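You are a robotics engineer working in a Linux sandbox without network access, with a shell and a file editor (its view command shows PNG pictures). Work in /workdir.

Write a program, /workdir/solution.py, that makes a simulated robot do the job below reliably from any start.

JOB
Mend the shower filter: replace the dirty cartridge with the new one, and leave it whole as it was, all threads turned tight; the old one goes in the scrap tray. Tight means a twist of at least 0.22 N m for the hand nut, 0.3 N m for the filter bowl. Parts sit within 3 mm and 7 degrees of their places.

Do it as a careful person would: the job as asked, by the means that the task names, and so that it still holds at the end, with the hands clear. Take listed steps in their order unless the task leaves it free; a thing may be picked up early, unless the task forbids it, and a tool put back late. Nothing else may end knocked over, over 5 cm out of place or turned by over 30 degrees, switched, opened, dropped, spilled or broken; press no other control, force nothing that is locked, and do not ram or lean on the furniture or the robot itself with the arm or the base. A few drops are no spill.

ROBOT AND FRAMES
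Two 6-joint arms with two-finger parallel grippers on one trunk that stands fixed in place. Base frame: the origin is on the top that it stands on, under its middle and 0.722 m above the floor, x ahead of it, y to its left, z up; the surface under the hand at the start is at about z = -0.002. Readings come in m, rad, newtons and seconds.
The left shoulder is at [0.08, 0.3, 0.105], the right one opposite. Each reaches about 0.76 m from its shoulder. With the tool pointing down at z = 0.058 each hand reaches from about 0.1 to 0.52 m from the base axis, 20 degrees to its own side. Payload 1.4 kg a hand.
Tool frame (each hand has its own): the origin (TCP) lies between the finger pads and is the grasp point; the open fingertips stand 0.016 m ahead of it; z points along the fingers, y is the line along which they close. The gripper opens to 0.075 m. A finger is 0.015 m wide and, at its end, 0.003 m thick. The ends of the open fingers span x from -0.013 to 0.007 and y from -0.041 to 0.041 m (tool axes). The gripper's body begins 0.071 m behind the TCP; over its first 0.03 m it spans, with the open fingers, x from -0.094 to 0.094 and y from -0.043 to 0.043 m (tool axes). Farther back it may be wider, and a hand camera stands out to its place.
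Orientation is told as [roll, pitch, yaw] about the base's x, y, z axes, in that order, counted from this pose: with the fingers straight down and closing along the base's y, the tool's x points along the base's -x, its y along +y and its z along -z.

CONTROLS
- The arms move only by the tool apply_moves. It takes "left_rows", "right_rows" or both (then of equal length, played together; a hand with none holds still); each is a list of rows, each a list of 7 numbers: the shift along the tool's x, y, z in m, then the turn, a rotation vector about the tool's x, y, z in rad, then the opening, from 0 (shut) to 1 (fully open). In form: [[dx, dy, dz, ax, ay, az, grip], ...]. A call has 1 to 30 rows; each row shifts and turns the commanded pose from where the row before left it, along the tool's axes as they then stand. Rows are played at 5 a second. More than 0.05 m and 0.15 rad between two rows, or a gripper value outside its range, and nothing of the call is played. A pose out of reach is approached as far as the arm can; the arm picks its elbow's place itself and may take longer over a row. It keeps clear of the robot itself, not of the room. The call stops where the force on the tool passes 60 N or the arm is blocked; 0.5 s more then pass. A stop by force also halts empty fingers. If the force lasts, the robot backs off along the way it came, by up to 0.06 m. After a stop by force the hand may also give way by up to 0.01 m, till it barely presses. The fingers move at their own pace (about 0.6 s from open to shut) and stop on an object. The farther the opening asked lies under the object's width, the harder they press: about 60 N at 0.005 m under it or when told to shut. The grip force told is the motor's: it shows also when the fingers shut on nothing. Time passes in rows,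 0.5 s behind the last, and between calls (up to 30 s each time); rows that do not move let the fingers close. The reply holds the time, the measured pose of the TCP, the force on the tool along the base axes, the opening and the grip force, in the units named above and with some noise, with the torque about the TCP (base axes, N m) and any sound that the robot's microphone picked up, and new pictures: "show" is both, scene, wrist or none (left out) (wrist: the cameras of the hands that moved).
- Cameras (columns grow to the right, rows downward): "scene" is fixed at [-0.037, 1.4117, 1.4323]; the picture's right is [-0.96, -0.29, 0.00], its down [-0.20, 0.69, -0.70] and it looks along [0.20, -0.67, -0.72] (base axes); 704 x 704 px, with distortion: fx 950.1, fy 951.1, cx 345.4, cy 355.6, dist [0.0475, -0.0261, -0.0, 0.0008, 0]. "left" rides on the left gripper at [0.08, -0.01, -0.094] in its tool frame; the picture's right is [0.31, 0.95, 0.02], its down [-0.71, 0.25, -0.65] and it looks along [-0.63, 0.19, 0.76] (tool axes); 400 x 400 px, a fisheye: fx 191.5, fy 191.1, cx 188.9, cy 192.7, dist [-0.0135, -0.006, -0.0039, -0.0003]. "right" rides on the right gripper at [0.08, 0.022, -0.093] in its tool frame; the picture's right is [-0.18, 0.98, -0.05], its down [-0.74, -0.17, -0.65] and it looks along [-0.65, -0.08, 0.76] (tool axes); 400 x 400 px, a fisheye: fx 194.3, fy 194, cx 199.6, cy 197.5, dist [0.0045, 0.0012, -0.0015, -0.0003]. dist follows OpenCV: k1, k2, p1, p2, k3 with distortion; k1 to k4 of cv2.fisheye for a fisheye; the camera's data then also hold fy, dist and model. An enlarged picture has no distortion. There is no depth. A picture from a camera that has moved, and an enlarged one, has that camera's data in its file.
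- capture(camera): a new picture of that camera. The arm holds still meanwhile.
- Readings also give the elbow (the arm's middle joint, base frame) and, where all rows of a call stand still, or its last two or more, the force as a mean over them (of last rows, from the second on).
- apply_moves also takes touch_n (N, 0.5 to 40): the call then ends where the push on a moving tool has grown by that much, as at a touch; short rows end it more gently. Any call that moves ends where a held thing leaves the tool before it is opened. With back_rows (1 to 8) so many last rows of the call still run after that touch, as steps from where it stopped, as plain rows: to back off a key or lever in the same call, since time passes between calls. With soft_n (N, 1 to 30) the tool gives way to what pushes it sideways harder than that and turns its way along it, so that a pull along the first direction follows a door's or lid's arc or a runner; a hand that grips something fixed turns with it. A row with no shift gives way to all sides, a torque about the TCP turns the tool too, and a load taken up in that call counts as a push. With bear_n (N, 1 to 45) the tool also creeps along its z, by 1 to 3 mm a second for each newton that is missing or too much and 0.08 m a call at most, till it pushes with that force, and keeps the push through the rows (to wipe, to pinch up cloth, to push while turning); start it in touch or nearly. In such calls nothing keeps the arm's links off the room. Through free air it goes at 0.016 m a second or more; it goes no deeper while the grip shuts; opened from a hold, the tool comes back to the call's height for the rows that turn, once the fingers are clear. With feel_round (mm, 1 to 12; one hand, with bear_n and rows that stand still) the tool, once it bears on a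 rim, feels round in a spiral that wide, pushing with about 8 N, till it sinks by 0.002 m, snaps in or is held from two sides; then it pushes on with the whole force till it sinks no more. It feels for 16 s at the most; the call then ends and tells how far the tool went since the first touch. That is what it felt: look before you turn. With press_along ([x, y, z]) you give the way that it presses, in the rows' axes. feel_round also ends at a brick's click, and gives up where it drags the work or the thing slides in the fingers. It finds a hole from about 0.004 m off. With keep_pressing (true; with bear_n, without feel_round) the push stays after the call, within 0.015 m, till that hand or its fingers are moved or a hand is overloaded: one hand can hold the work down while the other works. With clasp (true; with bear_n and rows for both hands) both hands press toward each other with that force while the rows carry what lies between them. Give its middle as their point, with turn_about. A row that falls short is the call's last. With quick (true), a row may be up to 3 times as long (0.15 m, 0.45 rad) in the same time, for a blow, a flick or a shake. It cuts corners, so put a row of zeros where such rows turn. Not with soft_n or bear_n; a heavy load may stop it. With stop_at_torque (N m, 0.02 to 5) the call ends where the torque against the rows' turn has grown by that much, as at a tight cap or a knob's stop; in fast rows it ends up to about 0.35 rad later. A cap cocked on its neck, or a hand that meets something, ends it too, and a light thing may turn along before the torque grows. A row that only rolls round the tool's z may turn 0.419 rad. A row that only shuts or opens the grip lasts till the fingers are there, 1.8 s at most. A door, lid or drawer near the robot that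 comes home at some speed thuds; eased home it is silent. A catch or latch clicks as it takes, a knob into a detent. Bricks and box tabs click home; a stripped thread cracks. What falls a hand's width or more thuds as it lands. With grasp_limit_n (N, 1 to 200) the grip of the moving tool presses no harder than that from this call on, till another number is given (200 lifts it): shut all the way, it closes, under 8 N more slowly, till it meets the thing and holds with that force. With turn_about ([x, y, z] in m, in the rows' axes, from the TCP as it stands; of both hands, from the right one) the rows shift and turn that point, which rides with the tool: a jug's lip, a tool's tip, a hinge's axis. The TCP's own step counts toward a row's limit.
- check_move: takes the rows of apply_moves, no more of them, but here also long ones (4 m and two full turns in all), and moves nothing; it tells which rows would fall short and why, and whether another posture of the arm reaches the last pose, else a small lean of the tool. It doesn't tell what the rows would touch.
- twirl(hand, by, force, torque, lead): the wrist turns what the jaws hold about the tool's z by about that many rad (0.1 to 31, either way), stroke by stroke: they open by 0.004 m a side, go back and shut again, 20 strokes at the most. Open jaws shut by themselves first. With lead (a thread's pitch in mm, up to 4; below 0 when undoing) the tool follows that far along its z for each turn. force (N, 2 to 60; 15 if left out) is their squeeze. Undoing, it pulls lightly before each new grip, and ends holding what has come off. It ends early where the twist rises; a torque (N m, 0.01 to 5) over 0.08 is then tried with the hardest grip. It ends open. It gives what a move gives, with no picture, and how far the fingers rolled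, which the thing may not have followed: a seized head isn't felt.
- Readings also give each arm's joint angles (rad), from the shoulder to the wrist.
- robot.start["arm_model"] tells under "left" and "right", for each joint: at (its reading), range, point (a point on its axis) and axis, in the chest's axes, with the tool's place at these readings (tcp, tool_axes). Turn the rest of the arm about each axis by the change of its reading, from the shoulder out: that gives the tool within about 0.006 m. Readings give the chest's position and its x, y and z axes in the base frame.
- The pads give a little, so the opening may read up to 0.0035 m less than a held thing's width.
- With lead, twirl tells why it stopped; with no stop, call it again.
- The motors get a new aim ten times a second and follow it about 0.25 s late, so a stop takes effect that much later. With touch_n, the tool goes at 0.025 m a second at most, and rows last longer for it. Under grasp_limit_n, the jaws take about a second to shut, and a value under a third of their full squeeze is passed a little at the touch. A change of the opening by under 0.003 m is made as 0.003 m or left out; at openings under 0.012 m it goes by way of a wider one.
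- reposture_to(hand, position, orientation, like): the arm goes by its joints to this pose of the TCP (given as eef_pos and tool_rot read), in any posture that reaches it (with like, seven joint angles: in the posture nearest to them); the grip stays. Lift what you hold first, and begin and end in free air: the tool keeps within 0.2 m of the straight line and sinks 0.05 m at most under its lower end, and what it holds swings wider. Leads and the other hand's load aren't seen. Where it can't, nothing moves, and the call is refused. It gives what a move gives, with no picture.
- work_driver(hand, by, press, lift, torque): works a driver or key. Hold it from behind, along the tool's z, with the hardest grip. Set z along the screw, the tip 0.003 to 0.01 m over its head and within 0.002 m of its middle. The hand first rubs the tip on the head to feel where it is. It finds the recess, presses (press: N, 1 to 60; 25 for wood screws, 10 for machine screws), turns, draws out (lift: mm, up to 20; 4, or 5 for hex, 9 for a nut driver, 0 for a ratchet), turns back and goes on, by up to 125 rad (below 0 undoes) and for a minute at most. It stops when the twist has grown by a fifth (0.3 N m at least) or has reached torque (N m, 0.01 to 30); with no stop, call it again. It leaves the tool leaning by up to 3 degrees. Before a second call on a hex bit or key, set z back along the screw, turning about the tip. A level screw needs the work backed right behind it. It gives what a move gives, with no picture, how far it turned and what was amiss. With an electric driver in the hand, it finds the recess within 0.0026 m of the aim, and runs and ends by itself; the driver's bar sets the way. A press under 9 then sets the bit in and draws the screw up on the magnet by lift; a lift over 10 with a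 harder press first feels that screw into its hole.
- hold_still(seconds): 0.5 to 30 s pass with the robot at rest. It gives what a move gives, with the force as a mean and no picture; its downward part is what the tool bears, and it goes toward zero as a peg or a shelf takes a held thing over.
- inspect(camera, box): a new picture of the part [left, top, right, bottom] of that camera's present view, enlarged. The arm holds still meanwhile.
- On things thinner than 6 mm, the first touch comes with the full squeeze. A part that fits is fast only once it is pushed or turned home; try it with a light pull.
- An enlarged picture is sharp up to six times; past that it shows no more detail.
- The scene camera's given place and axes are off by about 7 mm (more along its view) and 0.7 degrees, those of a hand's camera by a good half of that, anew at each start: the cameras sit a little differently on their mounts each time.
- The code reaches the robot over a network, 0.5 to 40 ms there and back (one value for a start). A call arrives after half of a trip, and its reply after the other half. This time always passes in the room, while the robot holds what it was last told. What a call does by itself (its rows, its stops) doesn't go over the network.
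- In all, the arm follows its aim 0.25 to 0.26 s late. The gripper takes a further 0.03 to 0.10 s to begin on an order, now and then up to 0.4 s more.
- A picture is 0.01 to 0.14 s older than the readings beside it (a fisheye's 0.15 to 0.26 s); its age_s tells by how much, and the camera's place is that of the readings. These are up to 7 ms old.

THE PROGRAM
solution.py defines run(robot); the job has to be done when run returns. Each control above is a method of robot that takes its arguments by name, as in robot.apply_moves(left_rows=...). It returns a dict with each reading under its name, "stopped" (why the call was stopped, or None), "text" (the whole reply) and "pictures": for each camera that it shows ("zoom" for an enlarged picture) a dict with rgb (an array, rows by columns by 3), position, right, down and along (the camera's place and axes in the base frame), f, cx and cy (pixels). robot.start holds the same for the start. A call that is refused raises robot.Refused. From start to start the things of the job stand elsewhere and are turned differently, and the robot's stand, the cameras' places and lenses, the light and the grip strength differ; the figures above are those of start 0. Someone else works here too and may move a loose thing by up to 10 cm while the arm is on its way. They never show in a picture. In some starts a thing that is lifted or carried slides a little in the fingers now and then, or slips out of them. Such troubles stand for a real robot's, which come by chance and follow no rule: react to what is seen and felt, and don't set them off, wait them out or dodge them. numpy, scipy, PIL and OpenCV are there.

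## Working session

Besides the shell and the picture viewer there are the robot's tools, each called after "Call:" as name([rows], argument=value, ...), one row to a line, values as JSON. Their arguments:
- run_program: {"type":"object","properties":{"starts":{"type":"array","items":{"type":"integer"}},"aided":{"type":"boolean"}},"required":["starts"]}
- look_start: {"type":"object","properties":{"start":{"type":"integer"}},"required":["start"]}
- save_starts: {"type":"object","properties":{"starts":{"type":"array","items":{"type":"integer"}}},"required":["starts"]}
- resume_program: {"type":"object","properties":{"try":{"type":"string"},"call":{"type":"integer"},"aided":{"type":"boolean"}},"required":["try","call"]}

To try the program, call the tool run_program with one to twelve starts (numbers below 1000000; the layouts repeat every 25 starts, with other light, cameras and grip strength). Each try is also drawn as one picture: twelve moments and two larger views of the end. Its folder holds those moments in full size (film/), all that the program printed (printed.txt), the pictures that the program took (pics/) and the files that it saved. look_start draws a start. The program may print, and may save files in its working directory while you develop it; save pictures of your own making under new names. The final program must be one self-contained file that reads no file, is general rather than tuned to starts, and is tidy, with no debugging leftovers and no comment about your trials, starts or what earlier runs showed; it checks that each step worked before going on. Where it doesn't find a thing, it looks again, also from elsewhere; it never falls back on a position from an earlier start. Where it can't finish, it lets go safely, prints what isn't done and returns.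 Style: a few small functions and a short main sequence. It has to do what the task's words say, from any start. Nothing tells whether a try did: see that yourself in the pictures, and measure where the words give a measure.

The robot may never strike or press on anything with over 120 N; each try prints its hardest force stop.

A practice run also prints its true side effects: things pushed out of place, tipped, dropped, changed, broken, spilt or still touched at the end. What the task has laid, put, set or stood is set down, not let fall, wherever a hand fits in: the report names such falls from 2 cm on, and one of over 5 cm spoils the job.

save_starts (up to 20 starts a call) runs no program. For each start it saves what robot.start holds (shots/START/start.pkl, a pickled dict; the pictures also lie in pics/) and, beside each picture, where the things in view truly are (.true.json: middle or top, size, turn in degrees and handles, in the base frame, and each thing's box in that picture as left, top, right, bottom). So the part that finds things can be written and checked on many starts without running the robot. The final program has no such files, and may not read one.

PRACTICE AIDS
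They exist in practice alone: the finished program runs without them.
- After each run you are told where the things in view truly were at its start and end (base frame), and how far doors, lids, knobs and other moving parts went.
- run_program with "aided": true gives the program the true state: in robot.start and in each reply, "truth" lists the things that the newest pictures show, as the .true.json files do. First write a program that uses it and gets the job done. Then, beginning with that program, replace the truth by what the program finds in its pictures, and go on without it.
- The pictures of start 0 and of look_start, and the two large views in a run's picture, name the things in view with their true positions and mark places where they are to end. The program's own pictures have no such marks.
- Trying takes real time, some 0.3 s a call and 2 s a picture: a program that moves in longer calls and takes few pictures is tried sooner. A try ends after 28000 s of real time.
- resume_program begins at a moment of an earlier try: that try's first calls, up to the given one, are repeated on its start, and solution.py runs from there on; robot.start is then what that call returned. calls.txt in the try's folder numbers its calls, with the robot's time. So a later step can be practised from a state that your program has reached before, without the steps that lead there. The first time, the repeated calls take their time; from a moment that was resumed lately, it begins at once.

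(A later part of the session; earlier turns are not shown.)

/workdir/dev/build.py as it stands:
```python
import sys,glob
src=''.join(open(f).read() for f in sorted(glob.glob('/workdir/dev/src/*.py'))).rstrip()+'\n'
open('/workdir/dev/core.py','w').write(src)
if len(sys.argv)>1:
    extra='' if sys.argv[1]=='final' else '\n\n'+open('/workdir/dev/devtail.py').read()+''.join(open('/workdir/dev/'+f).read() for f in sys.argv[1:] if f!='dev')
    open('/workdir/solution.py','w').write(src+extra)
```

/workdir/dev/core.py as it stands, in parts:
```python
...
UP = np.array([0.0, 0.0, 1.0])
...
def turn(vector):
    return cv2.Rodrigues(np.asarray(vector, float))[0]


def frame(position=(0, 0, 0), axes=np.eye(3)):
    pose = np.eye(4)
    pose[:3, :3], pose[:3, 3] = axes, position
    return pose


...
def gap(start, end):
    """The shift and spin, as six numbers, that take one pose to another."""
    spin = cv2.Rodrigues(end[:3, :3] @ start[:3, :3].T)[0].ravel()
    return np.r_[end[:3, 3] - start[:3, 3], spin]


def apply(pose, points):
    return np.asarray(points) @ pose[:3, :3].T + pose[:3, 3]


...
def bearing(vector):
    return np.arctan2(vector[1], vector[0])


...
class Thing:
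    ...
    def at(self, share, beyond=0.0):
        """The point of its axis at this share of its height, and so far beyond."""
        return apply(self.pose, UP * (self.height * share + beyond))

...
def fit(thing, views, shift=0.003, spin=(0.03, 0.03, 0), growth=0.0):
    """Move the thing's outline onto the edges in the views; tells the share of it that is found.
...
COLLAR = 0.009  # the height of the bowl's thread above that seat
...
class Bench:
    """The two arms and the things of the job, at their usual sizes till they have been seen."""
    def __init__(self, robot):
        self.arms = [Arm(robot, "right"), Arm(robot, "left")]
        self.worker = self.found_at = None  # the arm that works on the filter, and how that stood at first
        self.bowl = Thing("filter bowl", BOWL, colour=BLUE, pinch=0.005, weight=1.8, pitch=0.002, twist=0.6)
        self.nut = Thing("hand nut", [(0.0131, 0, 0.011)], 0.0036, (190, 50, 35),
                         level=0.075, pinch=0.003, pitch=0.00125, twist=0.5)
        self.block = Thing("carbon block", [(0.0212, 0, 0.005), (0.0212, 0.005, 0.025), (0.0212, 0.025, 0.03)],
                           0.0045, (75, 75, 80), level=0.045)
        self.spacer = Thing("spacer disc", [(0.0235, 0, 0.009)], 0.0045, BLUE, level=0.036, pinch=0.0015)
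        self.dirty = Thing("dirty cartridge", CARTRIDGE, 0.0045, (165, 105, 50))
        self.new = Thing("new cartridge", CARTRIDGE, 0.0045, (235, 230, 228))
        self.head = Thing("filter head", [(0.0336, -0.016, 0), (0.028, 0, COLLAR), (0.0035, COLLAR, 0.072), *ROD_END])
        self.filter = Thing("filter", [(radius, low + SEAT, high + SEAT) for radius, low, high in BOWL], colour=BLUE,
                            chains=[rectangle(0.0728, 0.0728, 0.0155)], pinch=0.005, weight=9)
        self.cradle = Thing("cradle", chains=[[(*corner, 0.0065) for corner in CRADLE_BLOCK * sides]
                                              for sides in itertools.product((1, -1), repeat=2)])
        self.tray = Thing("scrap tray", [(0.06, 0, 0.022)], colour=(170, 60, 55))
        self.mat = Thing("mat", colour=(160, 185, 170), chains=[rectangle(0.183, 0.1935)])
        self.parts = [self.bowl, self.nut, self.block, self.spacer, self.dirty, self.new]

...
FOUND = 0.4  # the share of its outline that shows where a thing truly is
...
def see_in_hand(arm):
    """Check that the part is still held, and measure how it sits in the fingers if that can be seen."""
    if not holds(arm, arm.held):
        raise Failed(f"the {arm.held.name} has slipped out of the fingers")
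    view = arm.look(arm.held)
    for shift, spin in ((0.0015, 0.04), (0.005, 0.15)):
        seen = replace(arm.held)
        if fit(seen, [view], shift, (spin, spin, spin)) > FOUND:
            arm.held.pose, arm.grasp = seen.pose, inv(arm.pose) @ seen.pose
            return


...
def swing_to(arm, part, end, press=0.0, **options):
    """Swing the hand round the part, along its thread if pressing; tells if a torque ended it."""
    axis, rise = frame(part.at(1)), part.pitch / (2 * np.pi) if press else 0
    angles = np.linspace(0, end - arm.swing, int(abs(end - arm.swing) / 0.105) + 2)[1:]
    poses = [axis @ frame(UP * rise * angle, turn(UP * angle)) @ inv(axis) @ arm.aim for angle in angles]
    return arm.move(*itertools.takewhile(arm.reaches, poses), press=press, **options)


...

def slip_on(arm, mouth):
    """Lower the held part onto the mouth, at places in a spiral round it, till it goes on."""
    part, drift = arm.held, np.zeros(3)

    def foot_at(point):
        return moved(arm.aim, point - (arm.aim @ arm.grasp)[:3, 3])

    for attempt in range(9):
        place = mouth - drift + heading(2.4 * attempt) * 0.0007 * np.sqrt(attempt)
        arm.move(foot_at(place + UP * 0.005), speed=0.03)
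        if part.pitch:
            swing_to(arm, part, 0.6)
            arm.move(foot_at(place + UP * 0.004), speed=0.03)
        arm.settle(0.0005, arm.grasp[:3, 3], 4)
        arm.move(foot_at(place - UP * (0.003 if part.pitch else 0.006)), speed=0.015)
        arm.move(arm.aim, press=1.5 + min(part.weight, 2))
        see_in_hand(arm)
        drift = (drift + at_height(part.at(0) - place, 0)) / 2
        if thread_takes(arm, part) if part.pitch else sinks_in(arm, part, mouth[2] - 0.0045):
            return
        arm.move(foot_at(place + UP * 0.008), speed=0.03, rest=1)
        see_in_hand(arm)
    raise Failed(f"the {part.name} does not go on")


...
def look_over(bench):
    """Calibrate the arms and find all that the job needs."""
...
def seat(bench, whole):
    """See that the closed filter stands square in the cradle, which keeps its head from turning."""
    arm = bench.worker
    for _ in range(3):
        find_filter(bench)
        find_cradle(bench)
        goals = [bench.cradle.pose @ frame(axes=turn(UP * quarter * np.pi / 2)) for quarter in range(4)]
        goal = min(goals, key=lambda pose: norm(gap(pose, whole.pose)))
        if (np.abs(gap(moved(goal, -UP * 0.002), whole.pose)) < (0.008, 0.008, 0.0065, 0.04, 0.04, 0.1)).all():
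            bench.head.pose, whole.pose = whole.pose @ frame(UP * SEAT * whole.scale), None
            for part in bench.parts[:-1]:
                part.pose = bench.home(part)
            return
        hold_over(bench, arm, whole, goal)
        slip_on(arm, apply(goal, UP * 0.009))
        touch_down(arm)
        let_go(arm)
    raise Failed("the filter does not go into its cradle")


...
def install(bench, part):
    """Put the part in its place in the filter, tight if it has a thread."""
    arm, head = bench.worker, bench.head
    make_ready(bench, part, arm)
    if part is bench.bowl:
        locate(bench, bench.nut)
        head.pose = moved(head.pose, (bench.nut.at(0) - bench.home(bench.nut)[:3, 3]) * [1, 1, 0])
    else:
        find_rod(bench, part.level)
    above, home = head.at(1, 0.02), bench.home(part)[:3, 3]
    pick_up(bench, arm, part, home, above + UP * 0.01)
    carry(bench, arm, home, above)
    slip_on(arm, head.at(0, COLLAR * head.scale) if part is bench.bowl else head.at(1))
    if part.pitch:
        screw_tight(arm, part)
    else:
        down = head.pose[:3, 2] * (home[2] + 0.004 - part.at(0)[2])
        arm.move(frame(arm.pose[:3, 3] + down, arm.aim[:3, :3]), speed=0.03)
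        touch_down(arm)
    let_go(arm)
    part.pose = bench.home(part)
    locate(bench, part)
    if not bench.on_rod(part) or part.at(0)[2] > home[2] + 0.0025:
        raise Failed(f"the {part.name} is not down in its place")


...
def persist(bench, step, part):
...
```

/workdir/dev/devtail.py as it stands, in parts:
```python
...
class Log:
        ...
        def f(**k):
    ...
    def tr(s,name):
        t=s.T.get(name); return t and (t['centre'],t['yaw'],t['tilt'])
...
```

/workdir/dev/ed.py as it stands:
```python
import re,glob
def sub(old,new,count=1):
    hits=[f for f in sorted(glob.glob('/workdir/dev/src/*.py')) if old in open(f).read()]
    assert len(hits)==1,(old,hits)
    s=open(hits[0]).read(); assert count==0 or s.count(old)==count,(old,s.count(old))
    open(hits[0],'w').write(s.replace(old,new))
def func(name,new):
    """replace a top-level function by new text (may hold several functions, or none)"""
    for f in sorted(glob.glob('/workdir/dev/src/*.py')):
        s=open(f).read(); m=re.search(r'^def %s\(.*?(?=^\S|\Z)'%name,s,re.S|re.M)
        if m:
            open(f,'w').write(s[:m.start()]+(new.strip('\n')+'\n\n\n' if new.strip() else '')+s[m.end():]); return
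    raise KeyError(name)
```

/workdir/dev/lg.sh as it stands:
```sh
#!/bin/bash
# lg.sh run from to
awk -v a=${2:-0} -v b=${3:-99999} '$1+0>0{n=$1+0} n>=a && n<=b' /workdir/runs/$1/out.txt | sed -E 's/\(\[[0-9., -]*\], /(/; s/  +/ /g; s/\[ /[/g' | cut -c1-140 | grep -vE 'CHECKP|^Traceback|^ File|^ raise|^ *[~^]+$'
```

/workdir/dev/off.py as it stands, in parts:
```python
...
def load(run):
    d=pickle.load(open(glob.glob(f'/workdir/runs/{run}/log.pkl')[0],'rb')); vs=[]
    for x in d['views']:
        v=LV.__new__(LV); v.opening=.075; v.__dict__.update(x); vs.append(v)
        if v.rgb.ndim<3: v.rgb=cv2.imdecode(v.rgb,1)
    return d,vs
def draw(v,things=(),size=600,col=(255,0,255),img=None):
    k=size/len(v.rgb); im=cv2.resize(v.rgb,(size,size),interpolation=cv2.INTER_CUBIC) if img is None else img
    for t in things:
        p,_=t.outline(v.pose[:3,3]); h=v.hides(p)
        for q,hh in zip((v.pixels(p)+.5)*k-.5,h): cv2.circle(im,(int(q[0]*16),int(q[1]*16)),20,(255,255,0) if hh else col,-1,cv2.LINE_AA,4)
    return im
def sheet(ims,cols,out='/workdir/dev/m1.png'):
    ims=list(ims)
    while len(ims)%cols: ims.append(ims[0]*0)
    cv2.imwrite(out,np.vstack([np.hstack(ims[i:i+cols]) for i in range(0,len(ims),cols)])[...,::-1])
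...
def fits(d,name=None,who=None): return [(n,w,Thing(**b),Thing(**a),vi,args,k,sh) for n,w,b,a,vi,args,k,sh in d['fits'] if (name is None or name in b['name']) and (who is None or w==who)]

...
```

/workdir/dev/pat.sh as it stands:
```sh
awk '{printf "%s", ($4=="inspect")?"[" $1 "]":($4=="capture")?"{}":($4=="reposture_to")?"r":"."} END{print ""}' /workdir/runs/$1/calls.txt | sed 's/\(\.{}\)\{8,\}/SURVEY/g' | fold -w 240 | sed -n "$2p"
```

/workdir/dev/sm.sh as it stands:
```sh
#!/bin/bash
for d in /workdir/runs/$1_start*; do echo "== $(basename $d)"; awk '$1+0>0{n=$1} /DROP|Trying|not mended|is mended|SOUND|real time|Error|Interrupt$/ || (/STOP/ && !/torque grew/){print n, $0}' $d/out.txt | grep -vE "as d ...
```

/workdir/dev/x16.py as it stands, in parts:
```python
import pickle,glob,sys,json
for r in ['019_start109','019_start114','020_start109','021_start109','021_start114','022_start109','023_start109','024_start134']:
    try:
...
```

```bash
cd /workdir/dev; for s in 184 259 34 234; do echo "== $s"; ./lg.sh 037_start$s 120 760 | awk '/best9 cradle/{printf "\nCRADLE %s | ", $(NF-1)} /see_in_hand filter [0-9]/{for(i=1;i<=NF;i++) if($i ~ /^s[01]\./) y=$(i-1); sub(/\]/,"",y); printf "f%s ", y} / slip_on sw/{match($0,/\(-?[0-9.]+/); printf "T%s ", substr($0,RSTART+1,RLENGTH-3)} /sinks_in sw/{match($0,/\(-?[0-9.]+/); printf "W%s ", substr($0,RSTART+1,RLENGTH-3)} /put_aside/{exit}'; echo; done; cat > x23.py <<'E'
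from off import *
d,vs=load('037_start184'); F=fits(d,'filter','see_in_hand')
ims=[draw(vs[f[4][0]],[f[3]],450) for f in F if f[0] in(160,168,186)]
sheet(ims,3)
E
python3 x23.py
```

```text
== 184

CRADLE -8.4] | f34.3 f-8.7 f-8.2 T-97 f-8.4 W-102 f T-102 f-8.9 W-104 f-9.9 T-104 f W-102 f-12.7 T-102 f-12.8 W-103 f-14.4 T-104 f-14.8 W-101 f-13.5 T-101 f-12.8 W-100 f-11.2 T-100 f-11.1 W-104 f-11.8 T-105 f-12.4 W-101 f-11.6 T-101 f-11.9 W-104 f-11.8 f21.7 f 
CRADLE -8.4] | f21.3 f-8.7 f-8.5 T-97 f-8.3 W-99 f-9.4 T-99 f-9.7 W-101 f-11.4 T-101 f-12.1 W-100 f-11.1 T-100 f-11.1 W-100 f-11.3 T-100 f-11.3 W-102 f-12.5 T-102 f-12.9 W-101 f-11.8 T-101 f-11.7 W-101 f-12.1 T-101 f W-102 f-12.6 T-102 f-12.8 W-103 f-13.6 f13.4 f13.5 
CRADLE -8.3] | f13.1 f-6.8 f-8.2 T-97 f W-99 f-8.8 T-99 f-9.9 W-101 f-11.2 T-101 f-11.5 W-99 f-10.4 T-99 f-10.1 W-101 f-11.7 T-101 f-11.7 W-101 f-11.6 T-101 f-11.6 W-100 f-10.5 T-100 f-10.5 W-102 f-11.3 T-102 f-12.3 W-101 f-12.2 T-101 f-12.3 W-101 f-11.9 f9.2 f9.3 
CRADLE -8.3] | f9.3 f-7.9 f-8.4 T-98 f-8.5 
== 259

CRADLE -8.5] | f f-7.2 f-8.3 T-97 f-8.4 W-104 f-9.1 T-104 f-9.6 W-110 f-9.1 T-110 f-9.6 W-114 f-9.5 T-115 f-9.9 W-114 f-9.6 T-114 f-9.6 W-118 f-9.8 T-118 f-9.6 W-119 f-10.1 T-120 f-10.5 W-121 f-10.2 T-121 f-9.9 W-127 f-9.7 T-126 f W-127 f-9.8 f18.3 f18.3 
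CRADLE -8.4] | f-10.1 f-8.1 f-8.6 T-97 f-8.5 W-98 
CRADLE -8.5] | 
== 34

CRADLE -8.4] | f-46.3 f f-8.3 T-8 f-8.5 W-8 
CRADLE -8.6] | 
== 234

CRADLE -8.1] | f f-10.8 f-8.9 T-8 f-8.5 W-8 
CRADLE -8.3] | 
```

View /workdir/dev/m1.png

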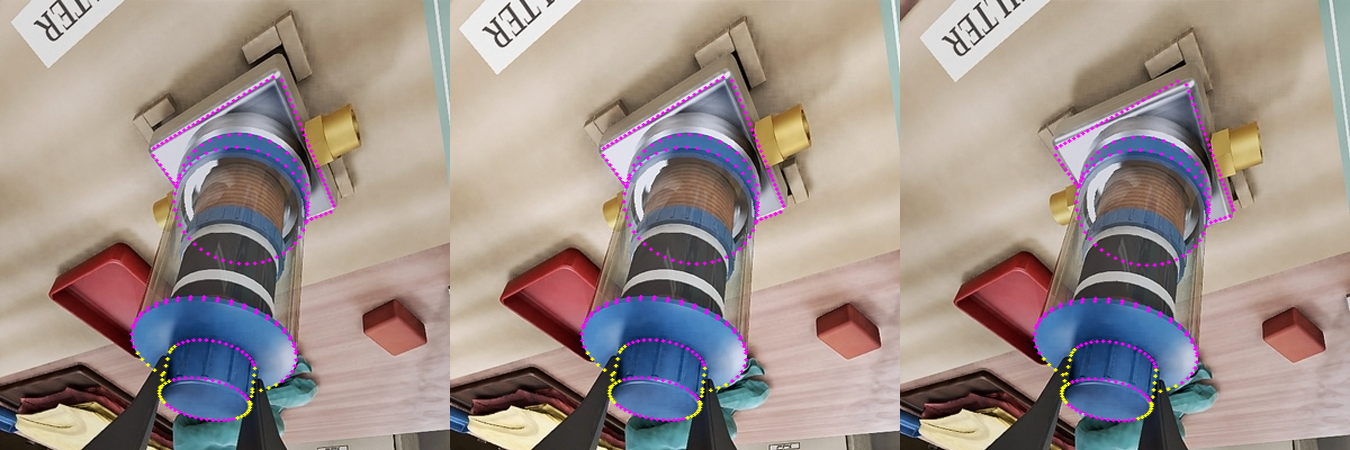

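```bash
cd /workdir/dev; cat > x24.py <<'E'
from off import *
R={}
for run in ('037_start184','037_start259','037_start34','037_start234','024_start134','021_start109','021_start114'):
    d,vs=load(run); F=[f for f in fits(d,'filter','see_in_hand') if f[2].name=='filter' and f[5][0]<.002]
    for n,w,b,a,vi,args,k,sh in F:
        v=vs[vi[0]]; ty=np.radians(v.truth['filter head']['yaw'])
        wrap=lambda x:(x+np.pi/4)%(np.pi/2)-np.pi/4
        for off in (0,.1,-.1):
            g=replace(b,pose=b.pose@frame(axes=turn(UP*(wrap(ty-bearing(b.pose[:3,0]))+off))))
            for name in ('old','z.15','trials'):
                t=replace(g)
                if name=='old': fit(t,[v],.0015,(.04,.04,.04))
                elif name=='z.15': fit(t,[v],.0015,(.04,.04,.15))
                else:
                    T=[replace(g,pose=g.pose@frame(axes=turn(UP*y))) for y in np.arange(-.15,.16,.05)]
                    t=T[np.argmax([fit(x,[v],.0015,(.04,.04,.04)) for x in T])]
                R.setdefault((name,off),[]).append(np.degrees(wrap(bearing(t.pose[:3,0])-ty)))
        v.__dict__.pop('shades',0); v.__dict__.pop('slopes',0)
    del d,vs
for k,r in sorted(R.items()): print(k,len(r),np.percentile(r,[0,10,50,90,100]).round(1))
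E
time python3 x24.py
```

```text
('old', -0.1) 259 [-5.8 -5.4 -4.9 -4.4 -3.6]
('old', 0) 259 [-1.4 -1.1 -0.7 -0.2  0.5]
('old', 0.1) 259 [4.  4.6 5.1 5.5 6.1]
('trials', -0.1) 259 [-2.7 -1.4 -0.8 -0.2  2.5]
('trials', 0) 259 [-2.7 -1.4 -0.8 -0.2  2.5]
('trials', 0.1) 259 [-2.7 -1.4 -0.8 -0.2  2.5]
('z.15', -0.1) 259 [-4.7 -1.5 -0.9 -0.2  1.3]
('z.15', 0) 259 [-2.5 -1.3 -0.8 -0.2  2. ]
('z.15', 0.1) 259 [-4.  -1.1 -0.6  0.3  2.4]
real	5m45.869s
user	5m37.240s
sys	0m0.842s
```

```bash
cd /workdir/dev; cat > p20.py <<'E'
from ed import *
sub('''    for shift, spin in ((0.0015, 0.04), (0.005, 0.15)):
        seen = replace(arm.held)
        if fit(seen, [view], shift, (spin, spin, spin)) > FOUND:
''','''    for shift, tilt in ((0.0015, 0.04), (0.005, 0.15)):
        seen = replace(arm.held)
        if fit(seen, [view], shift, (tilt, tilt, 0.15)) > FOUND:
''')
sub('''def slip_on(arm, mouth):
    """Lower the held part onto the mouth, at places in a spiral round it, till it goes on."""
    part, drift = arm.held, np.zeros(3)
''','''def slip_on(arm, holder, height):
    """Lower the held part onto the holder's mouth at that height, at places in a spiral, till it goes on."""
    part, mouth, drift = arm.held, holder.at(0, height), np.zeros(3)
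''')
sub('''        if part.pitch:
            swing_to(arm, part, 0.6)
''','''        if part.pitch or part.chains:
            square = arm.swing + gap(part.pose, nearest_quarter(holder.pose, part))[5] - 0.02 * np.sin(2 * attempt)
            swing_to(arm, part, 0.6 if part.pitch else square)
''')
sub('''def slip_on(''','''def nearest_quarter(pose, thing):
    """The pose, turned by the quarter turns that bring it nearest to the thing's."""
    quarters = [pose @ frame(axes=turn(UP * quarter * np.pi / 2)) for quarter in range(4)]
    return min(quarters, key=lambda turned: norm(gap(turned, thing.pose)))


def slip_on(''')
sub('''        goals = [bench.cradle.pose @ frame(axes=turn(UP * quarter * np.pi / 2)) for quarter in range(4)]
        goal = min(goals, key=lambda pose: norm(gap(pose, whole.pose)))
''','''        goal = nearest_quarter(bench.cradle.pose, whole)
''')
sub("slip_on(arm, apply(goal, UP * 0.009))","slip_on(arm, bench.cradle, 0.009)")
sub("slip_on(arm, head.at(0, COLLAR * head.scale) if part is bench.bowl else head.at(1))","slip_on(arm, head, COLLAR * head.scale if part is bench.bowl else head.height)")
E
python3 p20.py; cat > e15.py <<'E'
@dev
def run(robot):
    bench=Bench(robot); look_over(bench); persist(bench,seat,bench.filter); print('is mended: seated',robot.tr('filter head'))
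E
python3 build.py e15.py; awk 'length>120' core.py
```

```text
(no output)
```

Call:
run_program(starts=[184,259,59,359,139], aided=true)

```text
start 184: the program ran to its end; ended at 672 s after 413 calls; force stops 0; side effects: filter head was pushed out of place; picture: runs/038_start184/film.png
truly, at the start (base frame, m): new cartridge middle [0.227, -0.207, 0.024], turned -70.0 degrees; spacer disc middle [0.377, 0.237, 0.085], turned -62.0 degrees; carbon block middle [0.38, 0.236, 0.104], turned -64.0 degrees; hand nut middle [0.382, 0.236, 0.125], turned -144.0 degrees; filter bowl middle [0.379, 0.236, 0.103], turned 91.0 degrees; dirty cartridge middle [0.375, 0.237, 0.063], turned -62.0 degrees; scrap tray top [0.367, 0.06, 0.01], turned -4.0 degrees; filter head middle [0.375, 0.237, 0.07], turned -56.0 degrees; blue dish middle [0.437, -0.388, 0.004], turned 88.0 degrees; folded yellow t-shirt middle [0.539, -0.231, 0.031], turned 83.0 degrees; folded red t-shirt middle [0.529, -0.222, 0.01], turned 81.0 degrees; service board middle [0.309, 0.147, 0.004], turned -98.0 degrees; linen tray middle [0.532, -0.227, 0.001], turned 82.0 degrees; cedar block middle [0.515, 0.235, 0.006], turned 102.0 degrees; scrap tray middle [0.367, 0.06, 0.017], turned -4.0 degrees; filter leaflet middle [0.613, 0.482, 0.128], turned -96.0 degrees
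truly, at the end (base frame, m): new cartridge middle [0.262, -0.125, 0.024], turned -70.0 degrees; spacer disc middle [0.32, 0.223, 0.079], turned -104.0 degrees; carbon block middle [0.319, 0.222, 0.098], turned -107.0 degrees; hand nut middle [0.32, 0.223, 0.12], turned 173.0 degrees; filter bowl middle [0.32, 0.223, 0.097], turned 64.0 degrees; dirty cartridge middle [0.32, 0.222, 0.056], turned -104.0 degrees; scrap tray top [0.367, 0.06, 0.01], turned -4.0 degrees; filter head middle [0.32, 0.223, 0.064], turned -98.0 degrees; service board middle [0.309, 0.147, 0.004], turned -98.0 degrees; scrap tray middle [0.367, 0.06, 0.017], turned -4.0 degrees; cedar block middle [0.515, 0.235, 0.006], turned 102.0 degrees; teal t-shirt middle [0.548, 0.03, 0.027], its own corners (two of the hem, then the upper outer ends) [[0.626, 0.029, -0.003], [0.564, 0.02, -0.004], [0.537, 0.124, -0.004], [0.602, -0.048, -0.004]], the middle of its top edge [0.474, 0.077, 0.001], 20% lying open; blue dish middle [0.437, -0.388, 0.004], turned 88.0 degrees; filter leaflet middle [0.613, 0.482, 0.128], turned -96.0 degrees

start 259: the program ran to its end; ended at 395 s after 239 calls; force stops 0; side effects: none; picture: runs/038_start259/film.png
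truly, at the start (base frame, m): new cartridge middle [0.226, -0.2, 0.024], turned -71.0 degrees; spacer disc middle [0.361, 0.235, 0.085], turned -73.0 degrees; carbon block middle [0.361, 0.235, 0.105], turned -73.0 degrees; filter bowl middle [0.361, 0.235, 0.103], turned 89.0 degrees; dirty cartridge middle [0.361, 0.235, 0.063], turned -81.0 degrees; scrap tray top [0.368, 0.063, 0.01], turned -2.0 degrees; filter head middle [0.361, 0.235, 0.071], turned -65.0 degrees; blue dish middle [0.437, -0.388, 0.004], turned 88.0 degrees; cedar block middle [0.515, 0.235, 0.006], turned 102.0 degrees; folded yellow t-shirt middle [0.539, -0.231, 0.031], turned 83.0 degrees; folded red t-shirt middle [0.529, -0.222, 0.01], turned 81.0 degrees; linen tray middle [0.532, -0.227, 0.001], turned 82.0 degrees; service board middle [0.309, 0.15, 0.004], turned -98.0 degrees; scrap tray middle [0.368, 0.063, 0.017], turned -2.0 degrees; filter leaflet middle [0.613, 0.482, 0.128], turned -96.0 degrees; teal t-shirt middle [0.548, 0.03, 0.027], its own corners (two of the hem, then the upper outer ends) [[0.626, 0.029, -0.003], [0.564, 0.02, -0.004], [0.537, 0.124, -0.004], [0.602, -0.048, -0.004]], the middle of its top edge [0.474, 0.077, 0.001], 20% lying open
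truly, at the end (base frame, m): new cartridge middle [0.226, -0.2, 0.024], turned -71.0 degrees; spacer disc middle [0.318, 0.224, 0.079], turned -105.0 degrees; carbon block middle [0.318, 0.224, 0.098], turned -105.0 degrees; filter bowl middle [0.319, 0.225, 0.097], turned 59.0 degrees; dirty cartridge middle [0.319, 0.225, 0.056], turned -114.0 degrees; scrap tray top [0.368, 0.063, 0.01], turned -2.0 degrees; filter head middle [0.319, 0.225, 0.064], turned -98.0 degrees; service board middle [0.309, 0.15, 0.004], turned -98.0 degrees; scrap tray middle [0.368, 0.063, 0.017], turned -2.0 degrees; cedar block middle [0.515, 0.235, 0.006], turned 102.0 degrees; teal t-shirt middle [0.548, 0.03, 0.027], its own corners (two of the hem, then the upper outer ends) [[0.626, 0.029, -0.003], [0.564, 0.02, -0.004], [0.537, 0.124, -0.004], [0.602, -0.048, -0.004]], the middle of its top edge [0.474, 0.077, 0.001], 20% lying open; blue dish middle [0.437, -0.388, 0.004], turned 88.0 degrees; filter leaflet middle [0.613, 0.482, 0.128], turned -96.0 degrees

start 59: the program ran to its end; ended at 336 s after 206 calls; force stops 0; side effects: none; picture: runs/038_start59/film.png
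truly, at the start (base frame, m): new cartridge middle [0.226, -0.197, 0.024], turned -72.0 degrees; spacer disc middle [0.343, 0.226, 0.084], turned -103.0 degrees; carbon block middle [0.34, 0.227, 0.103], turned -103.0 degrees; hand nut middle [0.338, 0.226, 0.124], turned 175.0 degrees; filter bowl middle [0.341, 0.226, 0.102], turned 70.0 degrees; dirty cartridge middle [0.347, 0.226, 0.062], turned -103.0 degrees; scrap tray top [0.368, 0.069, 0.01], turned -4.0 degrees; filter head middle [0.346, 0.225, 0.069], turned -96.0 degrees; blue dish middle [0.437, -0.388, 0.004], turned 88.0 degrees; folded yellow t-shirt middle [0.539, -0.231, 0.031], turned 83.0 degrees; cedar block middle [0.515, 0.235, 0.006], turned 102.0 degrees; folded red t-shirt middle [0.529, -0.222, 0.01], turned 81.0 degrees; linen tray middle [0.532, -0.227, 0.001], turned 82.0 degrees; service board middle [0.31, 0.154, 0.004], turned -98.0 degrees; scrap tray middle [0.368, 0.069, 0.017], turned -4.0 degrees; filter leaflet middle [0.613, 0.482, 0.128], turned -96.0 degrees
truly, at the end (base frame, m): new cartridge middle [0.226, -0.197, 0.024], turned -72.0 degrees; spacer disc middle [0.321, 0.229, 0.079], turned -105.0 degrees; carbon block middle [0.321, 0.229, 0.098], turned -105.0 degrees; hand nut middle [0.32, 0.229, 0.12], turned 173.0 degrees; filter bowl middle [0.32, 0.229, 0.097], turned 68.0 degrees; dirty cartridge middle [0.32, 0.229, 0.056], turned -105.0 degrees; scrap tray top [0.368, 0.069, 0.01], turned -4.0 degrees; filter head middle [0.32, 0.229, 0.064], turned -98.0 degrees; service board middle [0.31, 0.154, 0.004], turned -98.0 degrees; scrap tray middle [0.368, 0.069, 0.017], turned -4.0 degrees; cedar block middle [0.515, 0.235, 0.006], turned 102.0 degrees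; teal t-shirt middle [0.548, 0.03, 0.027], its own corners (two of the hem, then the upper outer ends) [[0.626, 0.029, -0.003], [0.564, 0.02, -0.004], [0.537, 0.124, -0.004], [0.602, -0.048, -0.004]], the middle of its top edge [0.474, 0.077, 0.001], 20% lying open; blue dish middle [0.437, -0.388, 0.004], turned 88.0 degrees; filter leaflet middle [0.613, 0.482, 0.128], turned -96.0 degrees

start 359: the program ran to its end; ended at 590 s after 350 calls; force stops 0; side effects: filter head was pushed out of place; picture: runs/038_start359/film.png
truly, at the start (base frame, m): new cartridge middle [0.226, -0.203, 0.024], turned -71.0 degrees; spacer disc middle [0.375, 0.238, 0.085], turned -80.0 degrees; carbon block middle [0.377, 0.237, 0.104], turned -82.0 degrees; filter bowl middle [0.377, 0.238, 0.103], turned 87.0 degrees; dirty cartridge middle [0.372, 0.238, 0.063], turned -67.0 degrees; scrap tray top [0.366, 0.064, 0.01], turned -3.0 degrees; filter head middle [0.372, 0.238, 0.07], turned -56.0 degrees; blue dish middle [0.437, -0.388, 0.004], turned 88.0 degrees; folded yellow t-shirt middle [0.539, -0.231, 0.031], turned 83.0 degrees; folded red t-shirt middle [0.529, -0.222, 0.01], turned 81.0 degrees; service board middle [0.307, 0.15, 0.004], turned -98.0 degrees; linen tray middle [0.532, -0.227, 0.001], turned 82.0 degrees; cedar block middle [0.515, 0.235, 0.006], turned 102.0 degrees; scrap tray middle [0.366, 0.064, 0.017], turned -3.0 degrees; mould board middle [0.225, 0.172, -0.154], turned -98.0 degrees; filter leaflet middle [0.613, 0.482, 0.128], turned -96.0 degrees
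truly, at the end (base frame, m): new cartridge middle [0.254, -0.129, 0.024], turned -73.0 degrees; spacer disc middle [0.317, 0.225, 0.079], turned -122.0 degrees; carbon block middle [0.317, 0.226, 0.098], turned -124.0 degrees; hand nut middle [0.316, 0.225, 0.12], turned 173.0 degrees; filter bowl middle [0.316, 0.225, 0.097], turned 57.0 degrees; dirty cartridge middle [0.316, 0.225, 0.056], turned -109.0 degrees; scrap tray top [0.366, 0.064, 0.01], turned -3.0 degrees; filter head middle [0.316, 0.225, 0.064], turned -98.0 degrees; service board middle [0.307, 0.15, 0.004], turned -98.0 degrees; scrap tray middle [0.366, 0.064, 0.017], turned -3.0 degrees; cedar block middle [0.515, 0.235, 0.006], turned 102.0 degrees; teal t-shirt middle [0.548, 0.03, 0.027], its own corners (two of the hem, then the upper outer ends) [[0.626, 0.029, -0.003], [0.564, 0.02, -0.004], [0.537, 0.124, -0.004], [0.602, -0.048, -0.004]], the middle of its top edge [0.474, 0.077, 0.001], 20% lying open; blue dish middle [0.437, -0.388, 0.004], turned 88.0 degrees; mould board middle [0.225, 0.172, -0.154], turned -98.0 degrees; filter leaflet middle [0.613, 0.482, 0.128], turned -96.0 degrees

start 139: the program ran to its end; ended at 351 s after 210 calls; force stops 0; side effects: none; picture: runs/038_start139/film.png
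truly, at the start (base frame, m): new cartridge middle [0.23, -0.232, 0.017], turned -173.0 degrees; spacer disc middle [0.295, 0.266, 0.083], turned -93.0 degrees; carbon block middle [0.294, 0.268, 0.103], turned -91.0 degrees; filter bowl middle [0.295, 0.268, 0.1], turned -36.0 degrees; dirty cartridge middle [0.295, 0.265, 0.062], turned -94.0 degrees; scrap tray top [0.291, 0.051, 0.013], turned -113.0 degrees; filter head middle [0.296, 0.265, 0.069], turned -90.0 degrees; blue dish middle [0.5, -0.366, 0.006], turned 87.0 degrees; service board middle [0.293, 0.186, 0.006], turned -92.0 degrees; cedar block middle [0.553, 0.239, 0.008], turned 46.0 degrees; folded yellow t-shirt middle [0.56, -0.191, 0.033], turned 87.0 degrees; folded red t-shirt middle [0.55, -0.183, 0.012], turned 84.0 degrees; linen tray middle [0.553, -0.188, 0.003], turned 85.0 degrees; teal t-shirt middle [0.553, 0.07, 0.029], its own corners (two of the hem, then the upper outer ends) [[0.631, 0.074, -0.001], [0.57, 0.061, -0.001], [0.537, 0.163, -0.002], [0.612, -0.005, -0.002]], the middle of its top edge [0.477, 0.112, 0.003], 20% lying open; scrap tray middle [0.291, 0.051, 0.02], turned -113.0 degrees; filter leaflet middle [0.58, 0.53, 0.13], turned -95.0 degrees
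truly, at the end (base frame, m): new cartridge middle [0.23, -0.232, 0.017], turned -173.0 degrees; spacer disc middle [0.296, 0.261, 0.08], turned -94.0 degrees; carbon block middle [0.296, 0.26, 0.099], turned -92.0 degrees; filter bowl middle [0.296, 0.261, 0.097], turned -37.0 degrees; dirty cartridge middle [0.296, 0.261, 0.058], turned -95.0 degrees; scrap tray top [0.291, 0.051, 0.013], turned -113.0 degrees; filter head middle [0.296, 0.261, 0.065], turned -91.0 degrees; service board middle [0.293, 0.186, 0.006], turned -92.0 degrees; scrap tray middle [0.291, 0.051, 0.02], turned -113.0 degrees; cedar block middle [0.553, 0.239, 0.008], turned 46.0 degrees; teal t-shirt middle [0.553, 0.07, 0.029], its own corners (two of the hem, then the upper outer ends) [[0.631, 0.074, -0.001], [0.57, 0.061, -0.001], [0.537, 0.163, -0.002], [0.612, -0.005, -0.002]], the middle of its top edge [0.477, 0.112, 0.003], 20% lying open; filter leaflet middle [0.58, 0.53, 0.13], turned -95.0 degrees; blue dish middle [0.5, -0.366, 0.006], turned 87.0 degrees
```

```bash
cd /workdir/dev; ./sm.sh 038 | grep -v "real time"; for s in 184 259 59 359 139; do echo -n "== $s"; ./lg.sh 038_start$s 120 760 | awk '/best9 cradle/{printf "\nC %s | ", $(NF-1)} / slip_on sw/{match($0,/\(-?[0-9.]+/); printf "T%s", substr($0,RSTART+1,RLENGTH-3); match($0,/foot.*/); printf "%s", substr($0,RSTART+5)} /sinks_in sw/{match($0,/\(-?[0-9.]+/); printf "W%s  ", substr($0,RSTART+1,RLENGTH-3)} /put_aside/{exit}'; echo; done
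```

```text
== 038_start139
210 is mended: seated ([0.296, 0.261, 0.065], -91.0, 0)
== 038_start184
413 is mended: seated ([0.32, 0.223, 0.064], -98.0, 0)
== 038_start259
239 is mended: seated ([0.319, 0.225, 0.064], -98.0, 0)
== 038_start359
350 is mended: seated ([0.316, 0.225, 0.064], -98.0, 0)
== 038_start59
206 is mended: seated ([0.32, 0.229, 0.064], -98.0, 0)
== 184
C -8.2] | T-97[0. 1.2 -1.7]W-99  T-98[0.2 0.9 -1.7]W-101  T-96[-0.7 -0.1 -1.6]W-99  T-97[0.6 0.5 -1.8]W-100  T-98[-1.7 -0.3 -2.1]W-100  T-97[-0.1 -1.3 -2. ]W-100  T-97[-0.1 0.9 -1.6]W-98  
C -8.4] | 
== 259
C -8.5] | T-97[0.7 1.6 -0.9]W-97  T-99[-0. 0.3 -0.6]W-101  T-97[-0.2 -1.9 -0.6]W-98  
C -8.5] | 
== 59
C -8.3] | T-98[-0.1 -0. -7.1]
C -8.4] | 
== 359
C -8.4] | T-97[-0. -0.8 -0.8]W-99  T-98[-1.4 3.1 -0.8]W-107  T-97[0.2 -2.7 -0.8]W-98  
C -8.4] | 
== 139
C -2.4] | T-91[5. -0.2 -1.2]W-91  
C -2.3] | 
```

```bash
cd /workdir/dev; python3 build.py final; cp ../solution.py final_v3.py; awk 'length>120' ../solution.py | wc -l; diff final_v2.py final_v3.py | grep -c '^[<>]'; grep -n -i "truth\|pickle\|open(" ../solution.py
```

```text
0
75
```

Call:
run_program(starts=[404,408,410,414,420,434])

```text
start 404: the program ran to its end; ended at 2009 s after 1345 calls; force stops 0; side effects: none; picture: runs/039_start404/film.png
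truly, at the start (base frame, m): new cartridge middle [0.181, -0.209, 0.017], turned 120.0 degrees; spacer disc middle [0.336, 0.244, 0.075], turned -101.0 degrees; carbon block middle [0.338, 0.243, 0.094], turned -101.0 degrees; filter bowl middle [0.337, 0.244, 0.092], turned -101.0 degrees; dirty cartridge middle [0.336, 0.244, 0.053], turned -101.0 degrees; scrap tray top [0.374, 0.106, 0.007], turned -99.0 degrees; filter head middle [0.337, 0.244, 0.061], turned -101.0 degrees; folded yellow t-shirt middle [0.526, -0.233, 0.029], turned 80.0 degrees; blue dish middle [0.459, -0.412, 0.002], turned 78.0 degrees; folded red t-shirt middle [0.517, -0.224, 0.007], turned 77.0 degrees; linen tray middle [0.52, -0.228, -0.001], turned 79.0 degrees; service board middle [0.321, 0.17, 0.001], turned -101.0 degrees; scrap tray middle [0.374, 0.106, 0.014], turned -99.0 degrees; cedar block middle [0.588, 0.202, 0.003], turned 113.0 degrees; filter leaflet middle [0.622, 0.483, 0.125], turned -101.0 degrees; teal t-shirt middle [0.55, 0.028, 0.025], its own corners (two of the hem, then the upper outer ends) [[0.628, 0.022, -0.006], [0.566, 0.017, -0.006], [0.545, 0.122, -0.006], [0.6, -0.054, -0.006]], the middle of its top edge [0.479, 0.078, -0.001], 20% lying open
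truly, at the end (base frame, m): new cartridge middle [0.335, 0.244, 0.053], turned 137.0 degrees; spacer disc middle [0.336, 0.244, 0.075], turned -155.0 degrees; carbon block middle [0.335, 0.243, 0.094], turned 128.0 degrees; hand nut middle [0.336, 0.244, 0.115], turned 47.0 degrees; filter bowl middle [0.336, 0.244, 0.092], turned 126.0 degrees; dirty cartridge middle [0.374, 0.107, 0.025], turned -75.0 degrees; scrap tray top [0.374, 0.107, 0.007], turned -99.0 degrees; blue dish middle [0.459, -0.412, 0.002], turned 78.0 degrees; filter head middle [0.336, 0.244, 0.061], turned -103.0 degrees
The filter is mended and the dirty cartridge is in the scrap tray.

start 408: the program ran to its end; ended at 445 s after 295 calls; force stops 0; side effects: none; picture: runs/039_start408/film.png
truly, at the start (base frame, m): new cartridge middle [0.243, -0.299, 0.02], turned -102.0 degrees; spacer disc middle [0.346, 0.126, 0.074], turned -104.0 degrees; carbon block middle [0.346, 0.126, 0.093], turned -104.0 degrees; hand nut middle [0.346, 0.126, 0.114], turned -104.0 degrees; filter bowl middle [0.346, 0.126, 0.092], turned 97.0 degrees; dirty cartridge middle [0.346, 0.126, 0.052], turned -104.0 degrees; scrap tray top [0.411, -0.014, 0.006], turned 174.0 degrees; folded yellow t-shirt middle [0.516, -0.359, 0.026], turned 78.0 degrees; folded red t-shirt middle [0.507, -0.349, 0.005], turned 75.0 degrees; linen tray middle [0.51, -0.355, -0.004], turned 76.0 degrees; filter head middle [0.346, 0.126, 0.06], turned -104.0 degrees; filter leaflet middle [0.654, 0.346, 0.123], turned -104.0 degrees; blue dish middle [0.414, -0.524, -0.001], turned 72.0 degrees; teal t-shirt middle [0.551, -0.1, 0.023], its own corners (two of the hem, then the upper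 outer ends) [[0.628, -0.109, -0.008], [0.566, -0.112, -0.008], [0.55, -0.006, -0.008], [0.597, -0.183, -0.008]], the middle of its top edge [0.482, -0.046, -0.003], 20% lying open; service board middle [0.328, 0.052, 0.0], turned -104.0 degrees; scrap tray middle [0.411, -0.014, 0.013], turned 174.0 degrees
truly, at the end (base frame, m): new cartridge middle [0.243, -0.299, 0.02], turned -102.0 degrees; spacer disc middle [0.346, 0.126, 0.074], turned -104.0 degrees; carbon block middle [0.346, 0.126, 0.093], turned -104.0 degrees; filter bowl middle [0.346, 0.126, 0.092], turned 97.0 degrees; dirty cartridge middle [0.346, 0.126, 0.052], turned -104.0 degrees; scrap tray top [0.411, -0.014, 0.006], turned 174.0 degrees; blue dish middle [0.414, -0.524, -0.001], turned 72.0 degrees; folded yellow t-shirt middle [0.516, -0.359, 0.026], turned 78.0 degrees; folded red t-shirt middle [0.507, -0.349, 0.005], turned 75.0 degrees; linen tray middle [0.51, -0.355, -0.004], turned 76.0 degrees
The job is not finished: the filter is not to be seen. Still to do: seat the filter, put aside the filter bowl, put aside the hand nut, put aside the carbon block, put aside the spacer disc, scrap the dirty cartridge, install the new cartridge, install the spacer disc, install the carbon block, install the hand nut, install the filter bowl, put back the filter.

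start 410: the program ran to its end; ended at 1696 s after 1135 calls; force stops 0; side effects: none; picture: runs/039_start410/film.png
truly, at the start (base frame, m): new cartridge middle [0.385, -0.506, 0.026], turned -147.0 degrees; spacer disc middle [0.282, -0.11, 0.08], turned -76.0 degrees; carbon block middle [0.282, -0.11, 0.1], turned -76.0 degrees; filter bowl middle [0.282, -0.11, 0.098], turned -76.0 degrees; dirty cartridge middle [0.282, -0.11, 0.058], turned -76.0 degrees; scrap tray top [0.363, -0.35, 0.012], turned 79.0 degrees; scrap tray middle [0.363, -0.35, 0.02], turned 79.0 degrees; filter leaflet middle [0.458, 0.229, 0.129], turned -74.0 degrees; service board middle [0.3, -0.184, 0.006], turned -76.0 degrees; teal t-shirt middle [0.568, -0.215, 0.029], its own corners (two of the hem, then the upper outer ends) [[0.641, -0.187, -0.002], [0.587, -0.218, -0.002], [0.524, -0.132, -0.002], [0.648, -0.267, -0.002]], the middle of its top edge [0.482, -0.199, 0.003], 20% lying open; filter head middle [0.282, -0.11, 0.066], turned -76.0 degrees; cedar block middle [0.475, -0.068, 0.008], turned 96.0 degrees; folded yellow t-shirt middle [0.634, -0.474, 0.048], turned 116.0 degrees; folded red t-shirt middle [0.649, -0.462, 0.023], turned 109.0 degrees; linen tray middle [0.65, -0.459, 0.003], turned 104.0 degrees
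truly, at the end (base frame, m): new cartridge middle [0.283, -0.111, 0.058], turned -76.0 degrees; spacer disc middle [0.282, -0.111, 0.08], turned -164.0 degrees; carbon block middle [0.282, -0.11, 0.1], turned -110.0 degrees; filter bowl middle [0.282, -0.11, 0.098], turned 11.0 degrees; dirty cartridge middle [0.361, -0.35, 0.03], turned -125.0 degrees; scrap tray top [0.363, -0.35, 0.012], turned 79.0 degrees; scrap tray middle [0.363, -0.35, 0.02], turned 79.0 degrees; service board middle [0.3, -0.184, 0.006], turned -76.0 degrees; filter leaflet middle [0.458, 0.229, 0.129], turned -74.0 degrees
The filter is mended and the dirty cartridge is in the scrap tray.

start 414: the program ran to its end; ended at 1938 s after 1274 calls; force stops 0; side effects: none; picture: runs/039_start414/film.png
truly, at the start (base frame, m): new cartridge middle [0.224, -0.211, 0.021], turned -114.0 degrees; spacer disc middle [0.295, 0.266, 0.084], turned -91.0 degrees; carbon block middle [0.295, 0.267, 0.103], turned -92.0 degrees; filter bowl middle [0.296, 0.267, 0.1], turned -35.0 degrees; dirty cartridge middle [0.296, 0.264, 0.062], turned -91.0 degrees; scrap tray top [0.292, 0.051, 0.013], turned -114.0 degrees; filter head middle [0.296, 0.264, 0.069], turned -90.0 degrees; blue dish middle [0.5, -0.366, 0.006], turned 87.0 degrees; service board middle [0.293, 0.186, 0.006], turned -93.0 degrees; cedar block middle [0.553, 0.239, 0.008], turned 46.0 degrees; folded yellow t-shirt middle [0.56, -0.191, 0.033], turned 87.0 degrees; folded red t-shirt middle [0.55, -0.183, 0.012], turned 84.0 degrees; linen tray middle [0.553, -0.188, 0.003], turned 85.0 degrees; scrap tray middle [0.292, 0.051, 0.02], turned -114.0 degrees; teal t-shirt middle [0.553, 0.07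, 0.029], its own corners (two of the hem, then the upper outer ends) [[0.631, 0.074, -0.001], [0.57, 0.061, -0.001], [0.537, 0.163, -0.002], [0.612, -0.005, -0.002]], the middle of its top edge [0.477, 0.112, 0.003], 20% lying open; filter leaflet middle [0.58, 0.53, 0.13], turned -95.0 degrees
truly, at the end (base frame, m): new cartridge middle [0.295, 0.261, 0.058], turned -11.0 degrees; spacer disc middle [0.295, 0.261, 0.08], turned 163.0 degrees; carbon block middle [0.295, 0.261, 0.099], turned -47.0 degrees; filter bowl middle [0.296, 0.261, 0.097], turned -62.0 degrees; dirty cartridge middle [0.283, 0.054, 0.03], turned -133.0 degrees; scrap tray top [0.291, 0.051, 0.013], turned -114.0 degrees; filter head middle [0.296, 0.261, 0.065], turned -94.0 degrees; filter leaflet middle [0.58, 0.53, 0.13], turned -95.0 degrees; blue dish middle [0.5, -0.366, 0.006], turned 87.0 degrees; service board middle [0.292, 0.186, 0.006], turned -93.0 degrees
The filter is mended and the dirty cartridge is in the scrap tray.

start 420: the program ran to its end; ended at 1833 s after 1222 calls; force stops 0; side effects: none; picture: runs/039_start420/film.png
truly, at the start (base frame, m): new cartridge middle [0.164, -0.152, 0.027], turned -75.0 degrees; spacer disc middle [0.27, 0.211, 0.084], turned -91.0 degrees; carbon block middle [0.27, 0.209, 0.105], turned -92.0 degrees; filter bowl middle [0.27, 0.21, 0.103], turned 58.0 degrees; dirty cartridge middle [0.27, 0.21, 0.061], turned -91.0 degrees; filter head middle [0.27, 0.21, 0.069], turned -91.0 degrees; cedar block middle [0.486, 0.189, 0.007], turned 43.0 degrees; folded yellow t-shirt middle [0.543, -0.227, 0.032], turned 90.0 degrees; folded red t-shirt middle [0.532, -0.219, 0.011], turned 88.0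 degrees; blue dish middle [0.499, -0.407, 0.005], turned 81.0 degrees; linen tray middle [0.536, -0.224, 0.002], turned 89.0 degrees; filter leaflet middle [0.512, 0.498, 0.129], turned -90.0 degrees; service board middle [0.269, 0.132, 0.006], turned -91.0 degrees; scrap tray middle [0.272, 0.072, 0.02], turned 0.0 degrees; teal t-shirt middle [0.519, 0.034, 0.029], its own corners (two of the hem, then the upper outer ends) [[0.597, 0.042, -0.002], [0.537, 0.026, -0.002], [0.498, 0.125, -0.002], [0.583, -0.037, -0.002]], the middle of its top edge [0.441, 0.071, 0.003], 20% lying open
truly, at the end (base frame, m): new cartridge middle [0.27, 0.211, 0.061], turned -161.0 degrees; spacer disc middle [0.269, 0.211, 0.084], turned -75.0 degrees; carbon block middle [0.27, 0.212, 0.105], turned -119.0 degrees; hand nut middle [0.27, 0.211, 0.126], turned -59.0 degrees; filter bowl middle [0.27, 0.211, 0.102], turned -53.0 degrees; dirty cartridge middle [0.269, 0.077, 0.031], turned -47.0 degrees; scrap tray top [0.272, 0.072, 0.012], turned 0.0 degrees; filter leaflet middle [0.512, 0.498, 0.129], turned -90.0 degrees; filter head middle [0.27, 0.211, 0.069], turned -92.0 degrees; blue dish middle [0.499, -0.407, 0.005], turned 81.0 degrees
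The filter is mended and the dirty cartridge is in the scrap tray.

start 434: the program ran to its end; ended at 1934 s after 1274 calls; force stops 0; side effects: none; picture: runs/039_start434/film.png
truly, at the start (base frame, m): new cartridge middle [0.227, -0.2, 0.024], turned -75.0 degrees; spacer disc middle [0.342, 0.226, 0.083], turned -102.0 degrees; carbon block middle [0.339, 0.225, 0.103], turned -99.0 degrees; filter bowl middle [0.34, 0.226, 0.101], turned 62.0 degrees; dirty cartridge middle [0.345, 0.225, 0.061], turned -96.0 degrees; scrap tray top [0.369, 0.066, 0.01], turned -2.0 degrees; filter head middle [0.345, 0.225, 0.069], turned -96.0 degrees; blue dish middle [0.437, -0.388, 0.004], turned 88.0 degrees; folded yellow t-shirt middle [0.539, -0.231, 0.031], turned 83.0 degrees; cedar block middle [0.515, 0.235, 0.006], turned 102.0 degrees; folded red t-shirt middle [0.529, -0.222, 0.01], turned 81.0 degrees; linen tray middle [0.532, -0.227, 0.001], turned 82.0 degrees; service board middle [0.311, 0.153, 0.004], turned -98.0 degrees; scrap tray middle [0.369, 0.066, 0.017], turned -2.0 degrees; filter leaflet middle [0.613, 0.482, 0.128], turned -96.0 degrees; teal t-shirt middle [0.548, 0.03, 0.027], its own corners (two of the hem, then the upper outer ends) [[0.626, 0.029, -0.003], [0.564, 0.02, -0.004], [0.537, 0.124, -0.004], [0.602, -0.048, -0.004]], the middle of its top edge [0.474, 0.077, 0.001], 20% lying open
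truly, at the end (base frame, m): new cartridge middle [0.321, 0.228, 0.056], turned 32.0 degrees; spacer disc middle [0.32, 0.227, 0.079], turned -104.0 degrees; carbon block middle [0.32, 0.228, 0.098], turned -16.0 degrees; filter bowl middle [0.321, 0.228, 0.096], turned -115.0 degrees; dirty cartridge middle [0.369, 0.066, 0.028], turned -120.0 degrees; scrap tray top [0.369, 0.066, 0.01], turned -2.0 degrees; blue dish middle [0.437, -0.388, 0.004], turned 88.0 degrees; filter head middle [0.321, 0.228, 0.064], turned -99.0 degrees
The filter is mended and the dirty cartridge is in the scrap tray.
```

```bash
cd /workdir; dev/pat.sh 039_start408 1,3; grep -n "capture" runs/039_start408/calls.txt | sed -n '39,44p' | cut -d: -f1 | tr '\n' ' '
```

```text
{}{}..rSURVEY...rSURVEY..r{}.r{}.r{}.r[94].r[97].r[100]..rSURVEY...rSURVEY.r{}.r{}.r{}.r[191].r[194].r[197]..rSURVEY...rSURVEY.r{}.r{}.r{}.r[288].r[291].r[294].
85 88 91 105 107 109 
```

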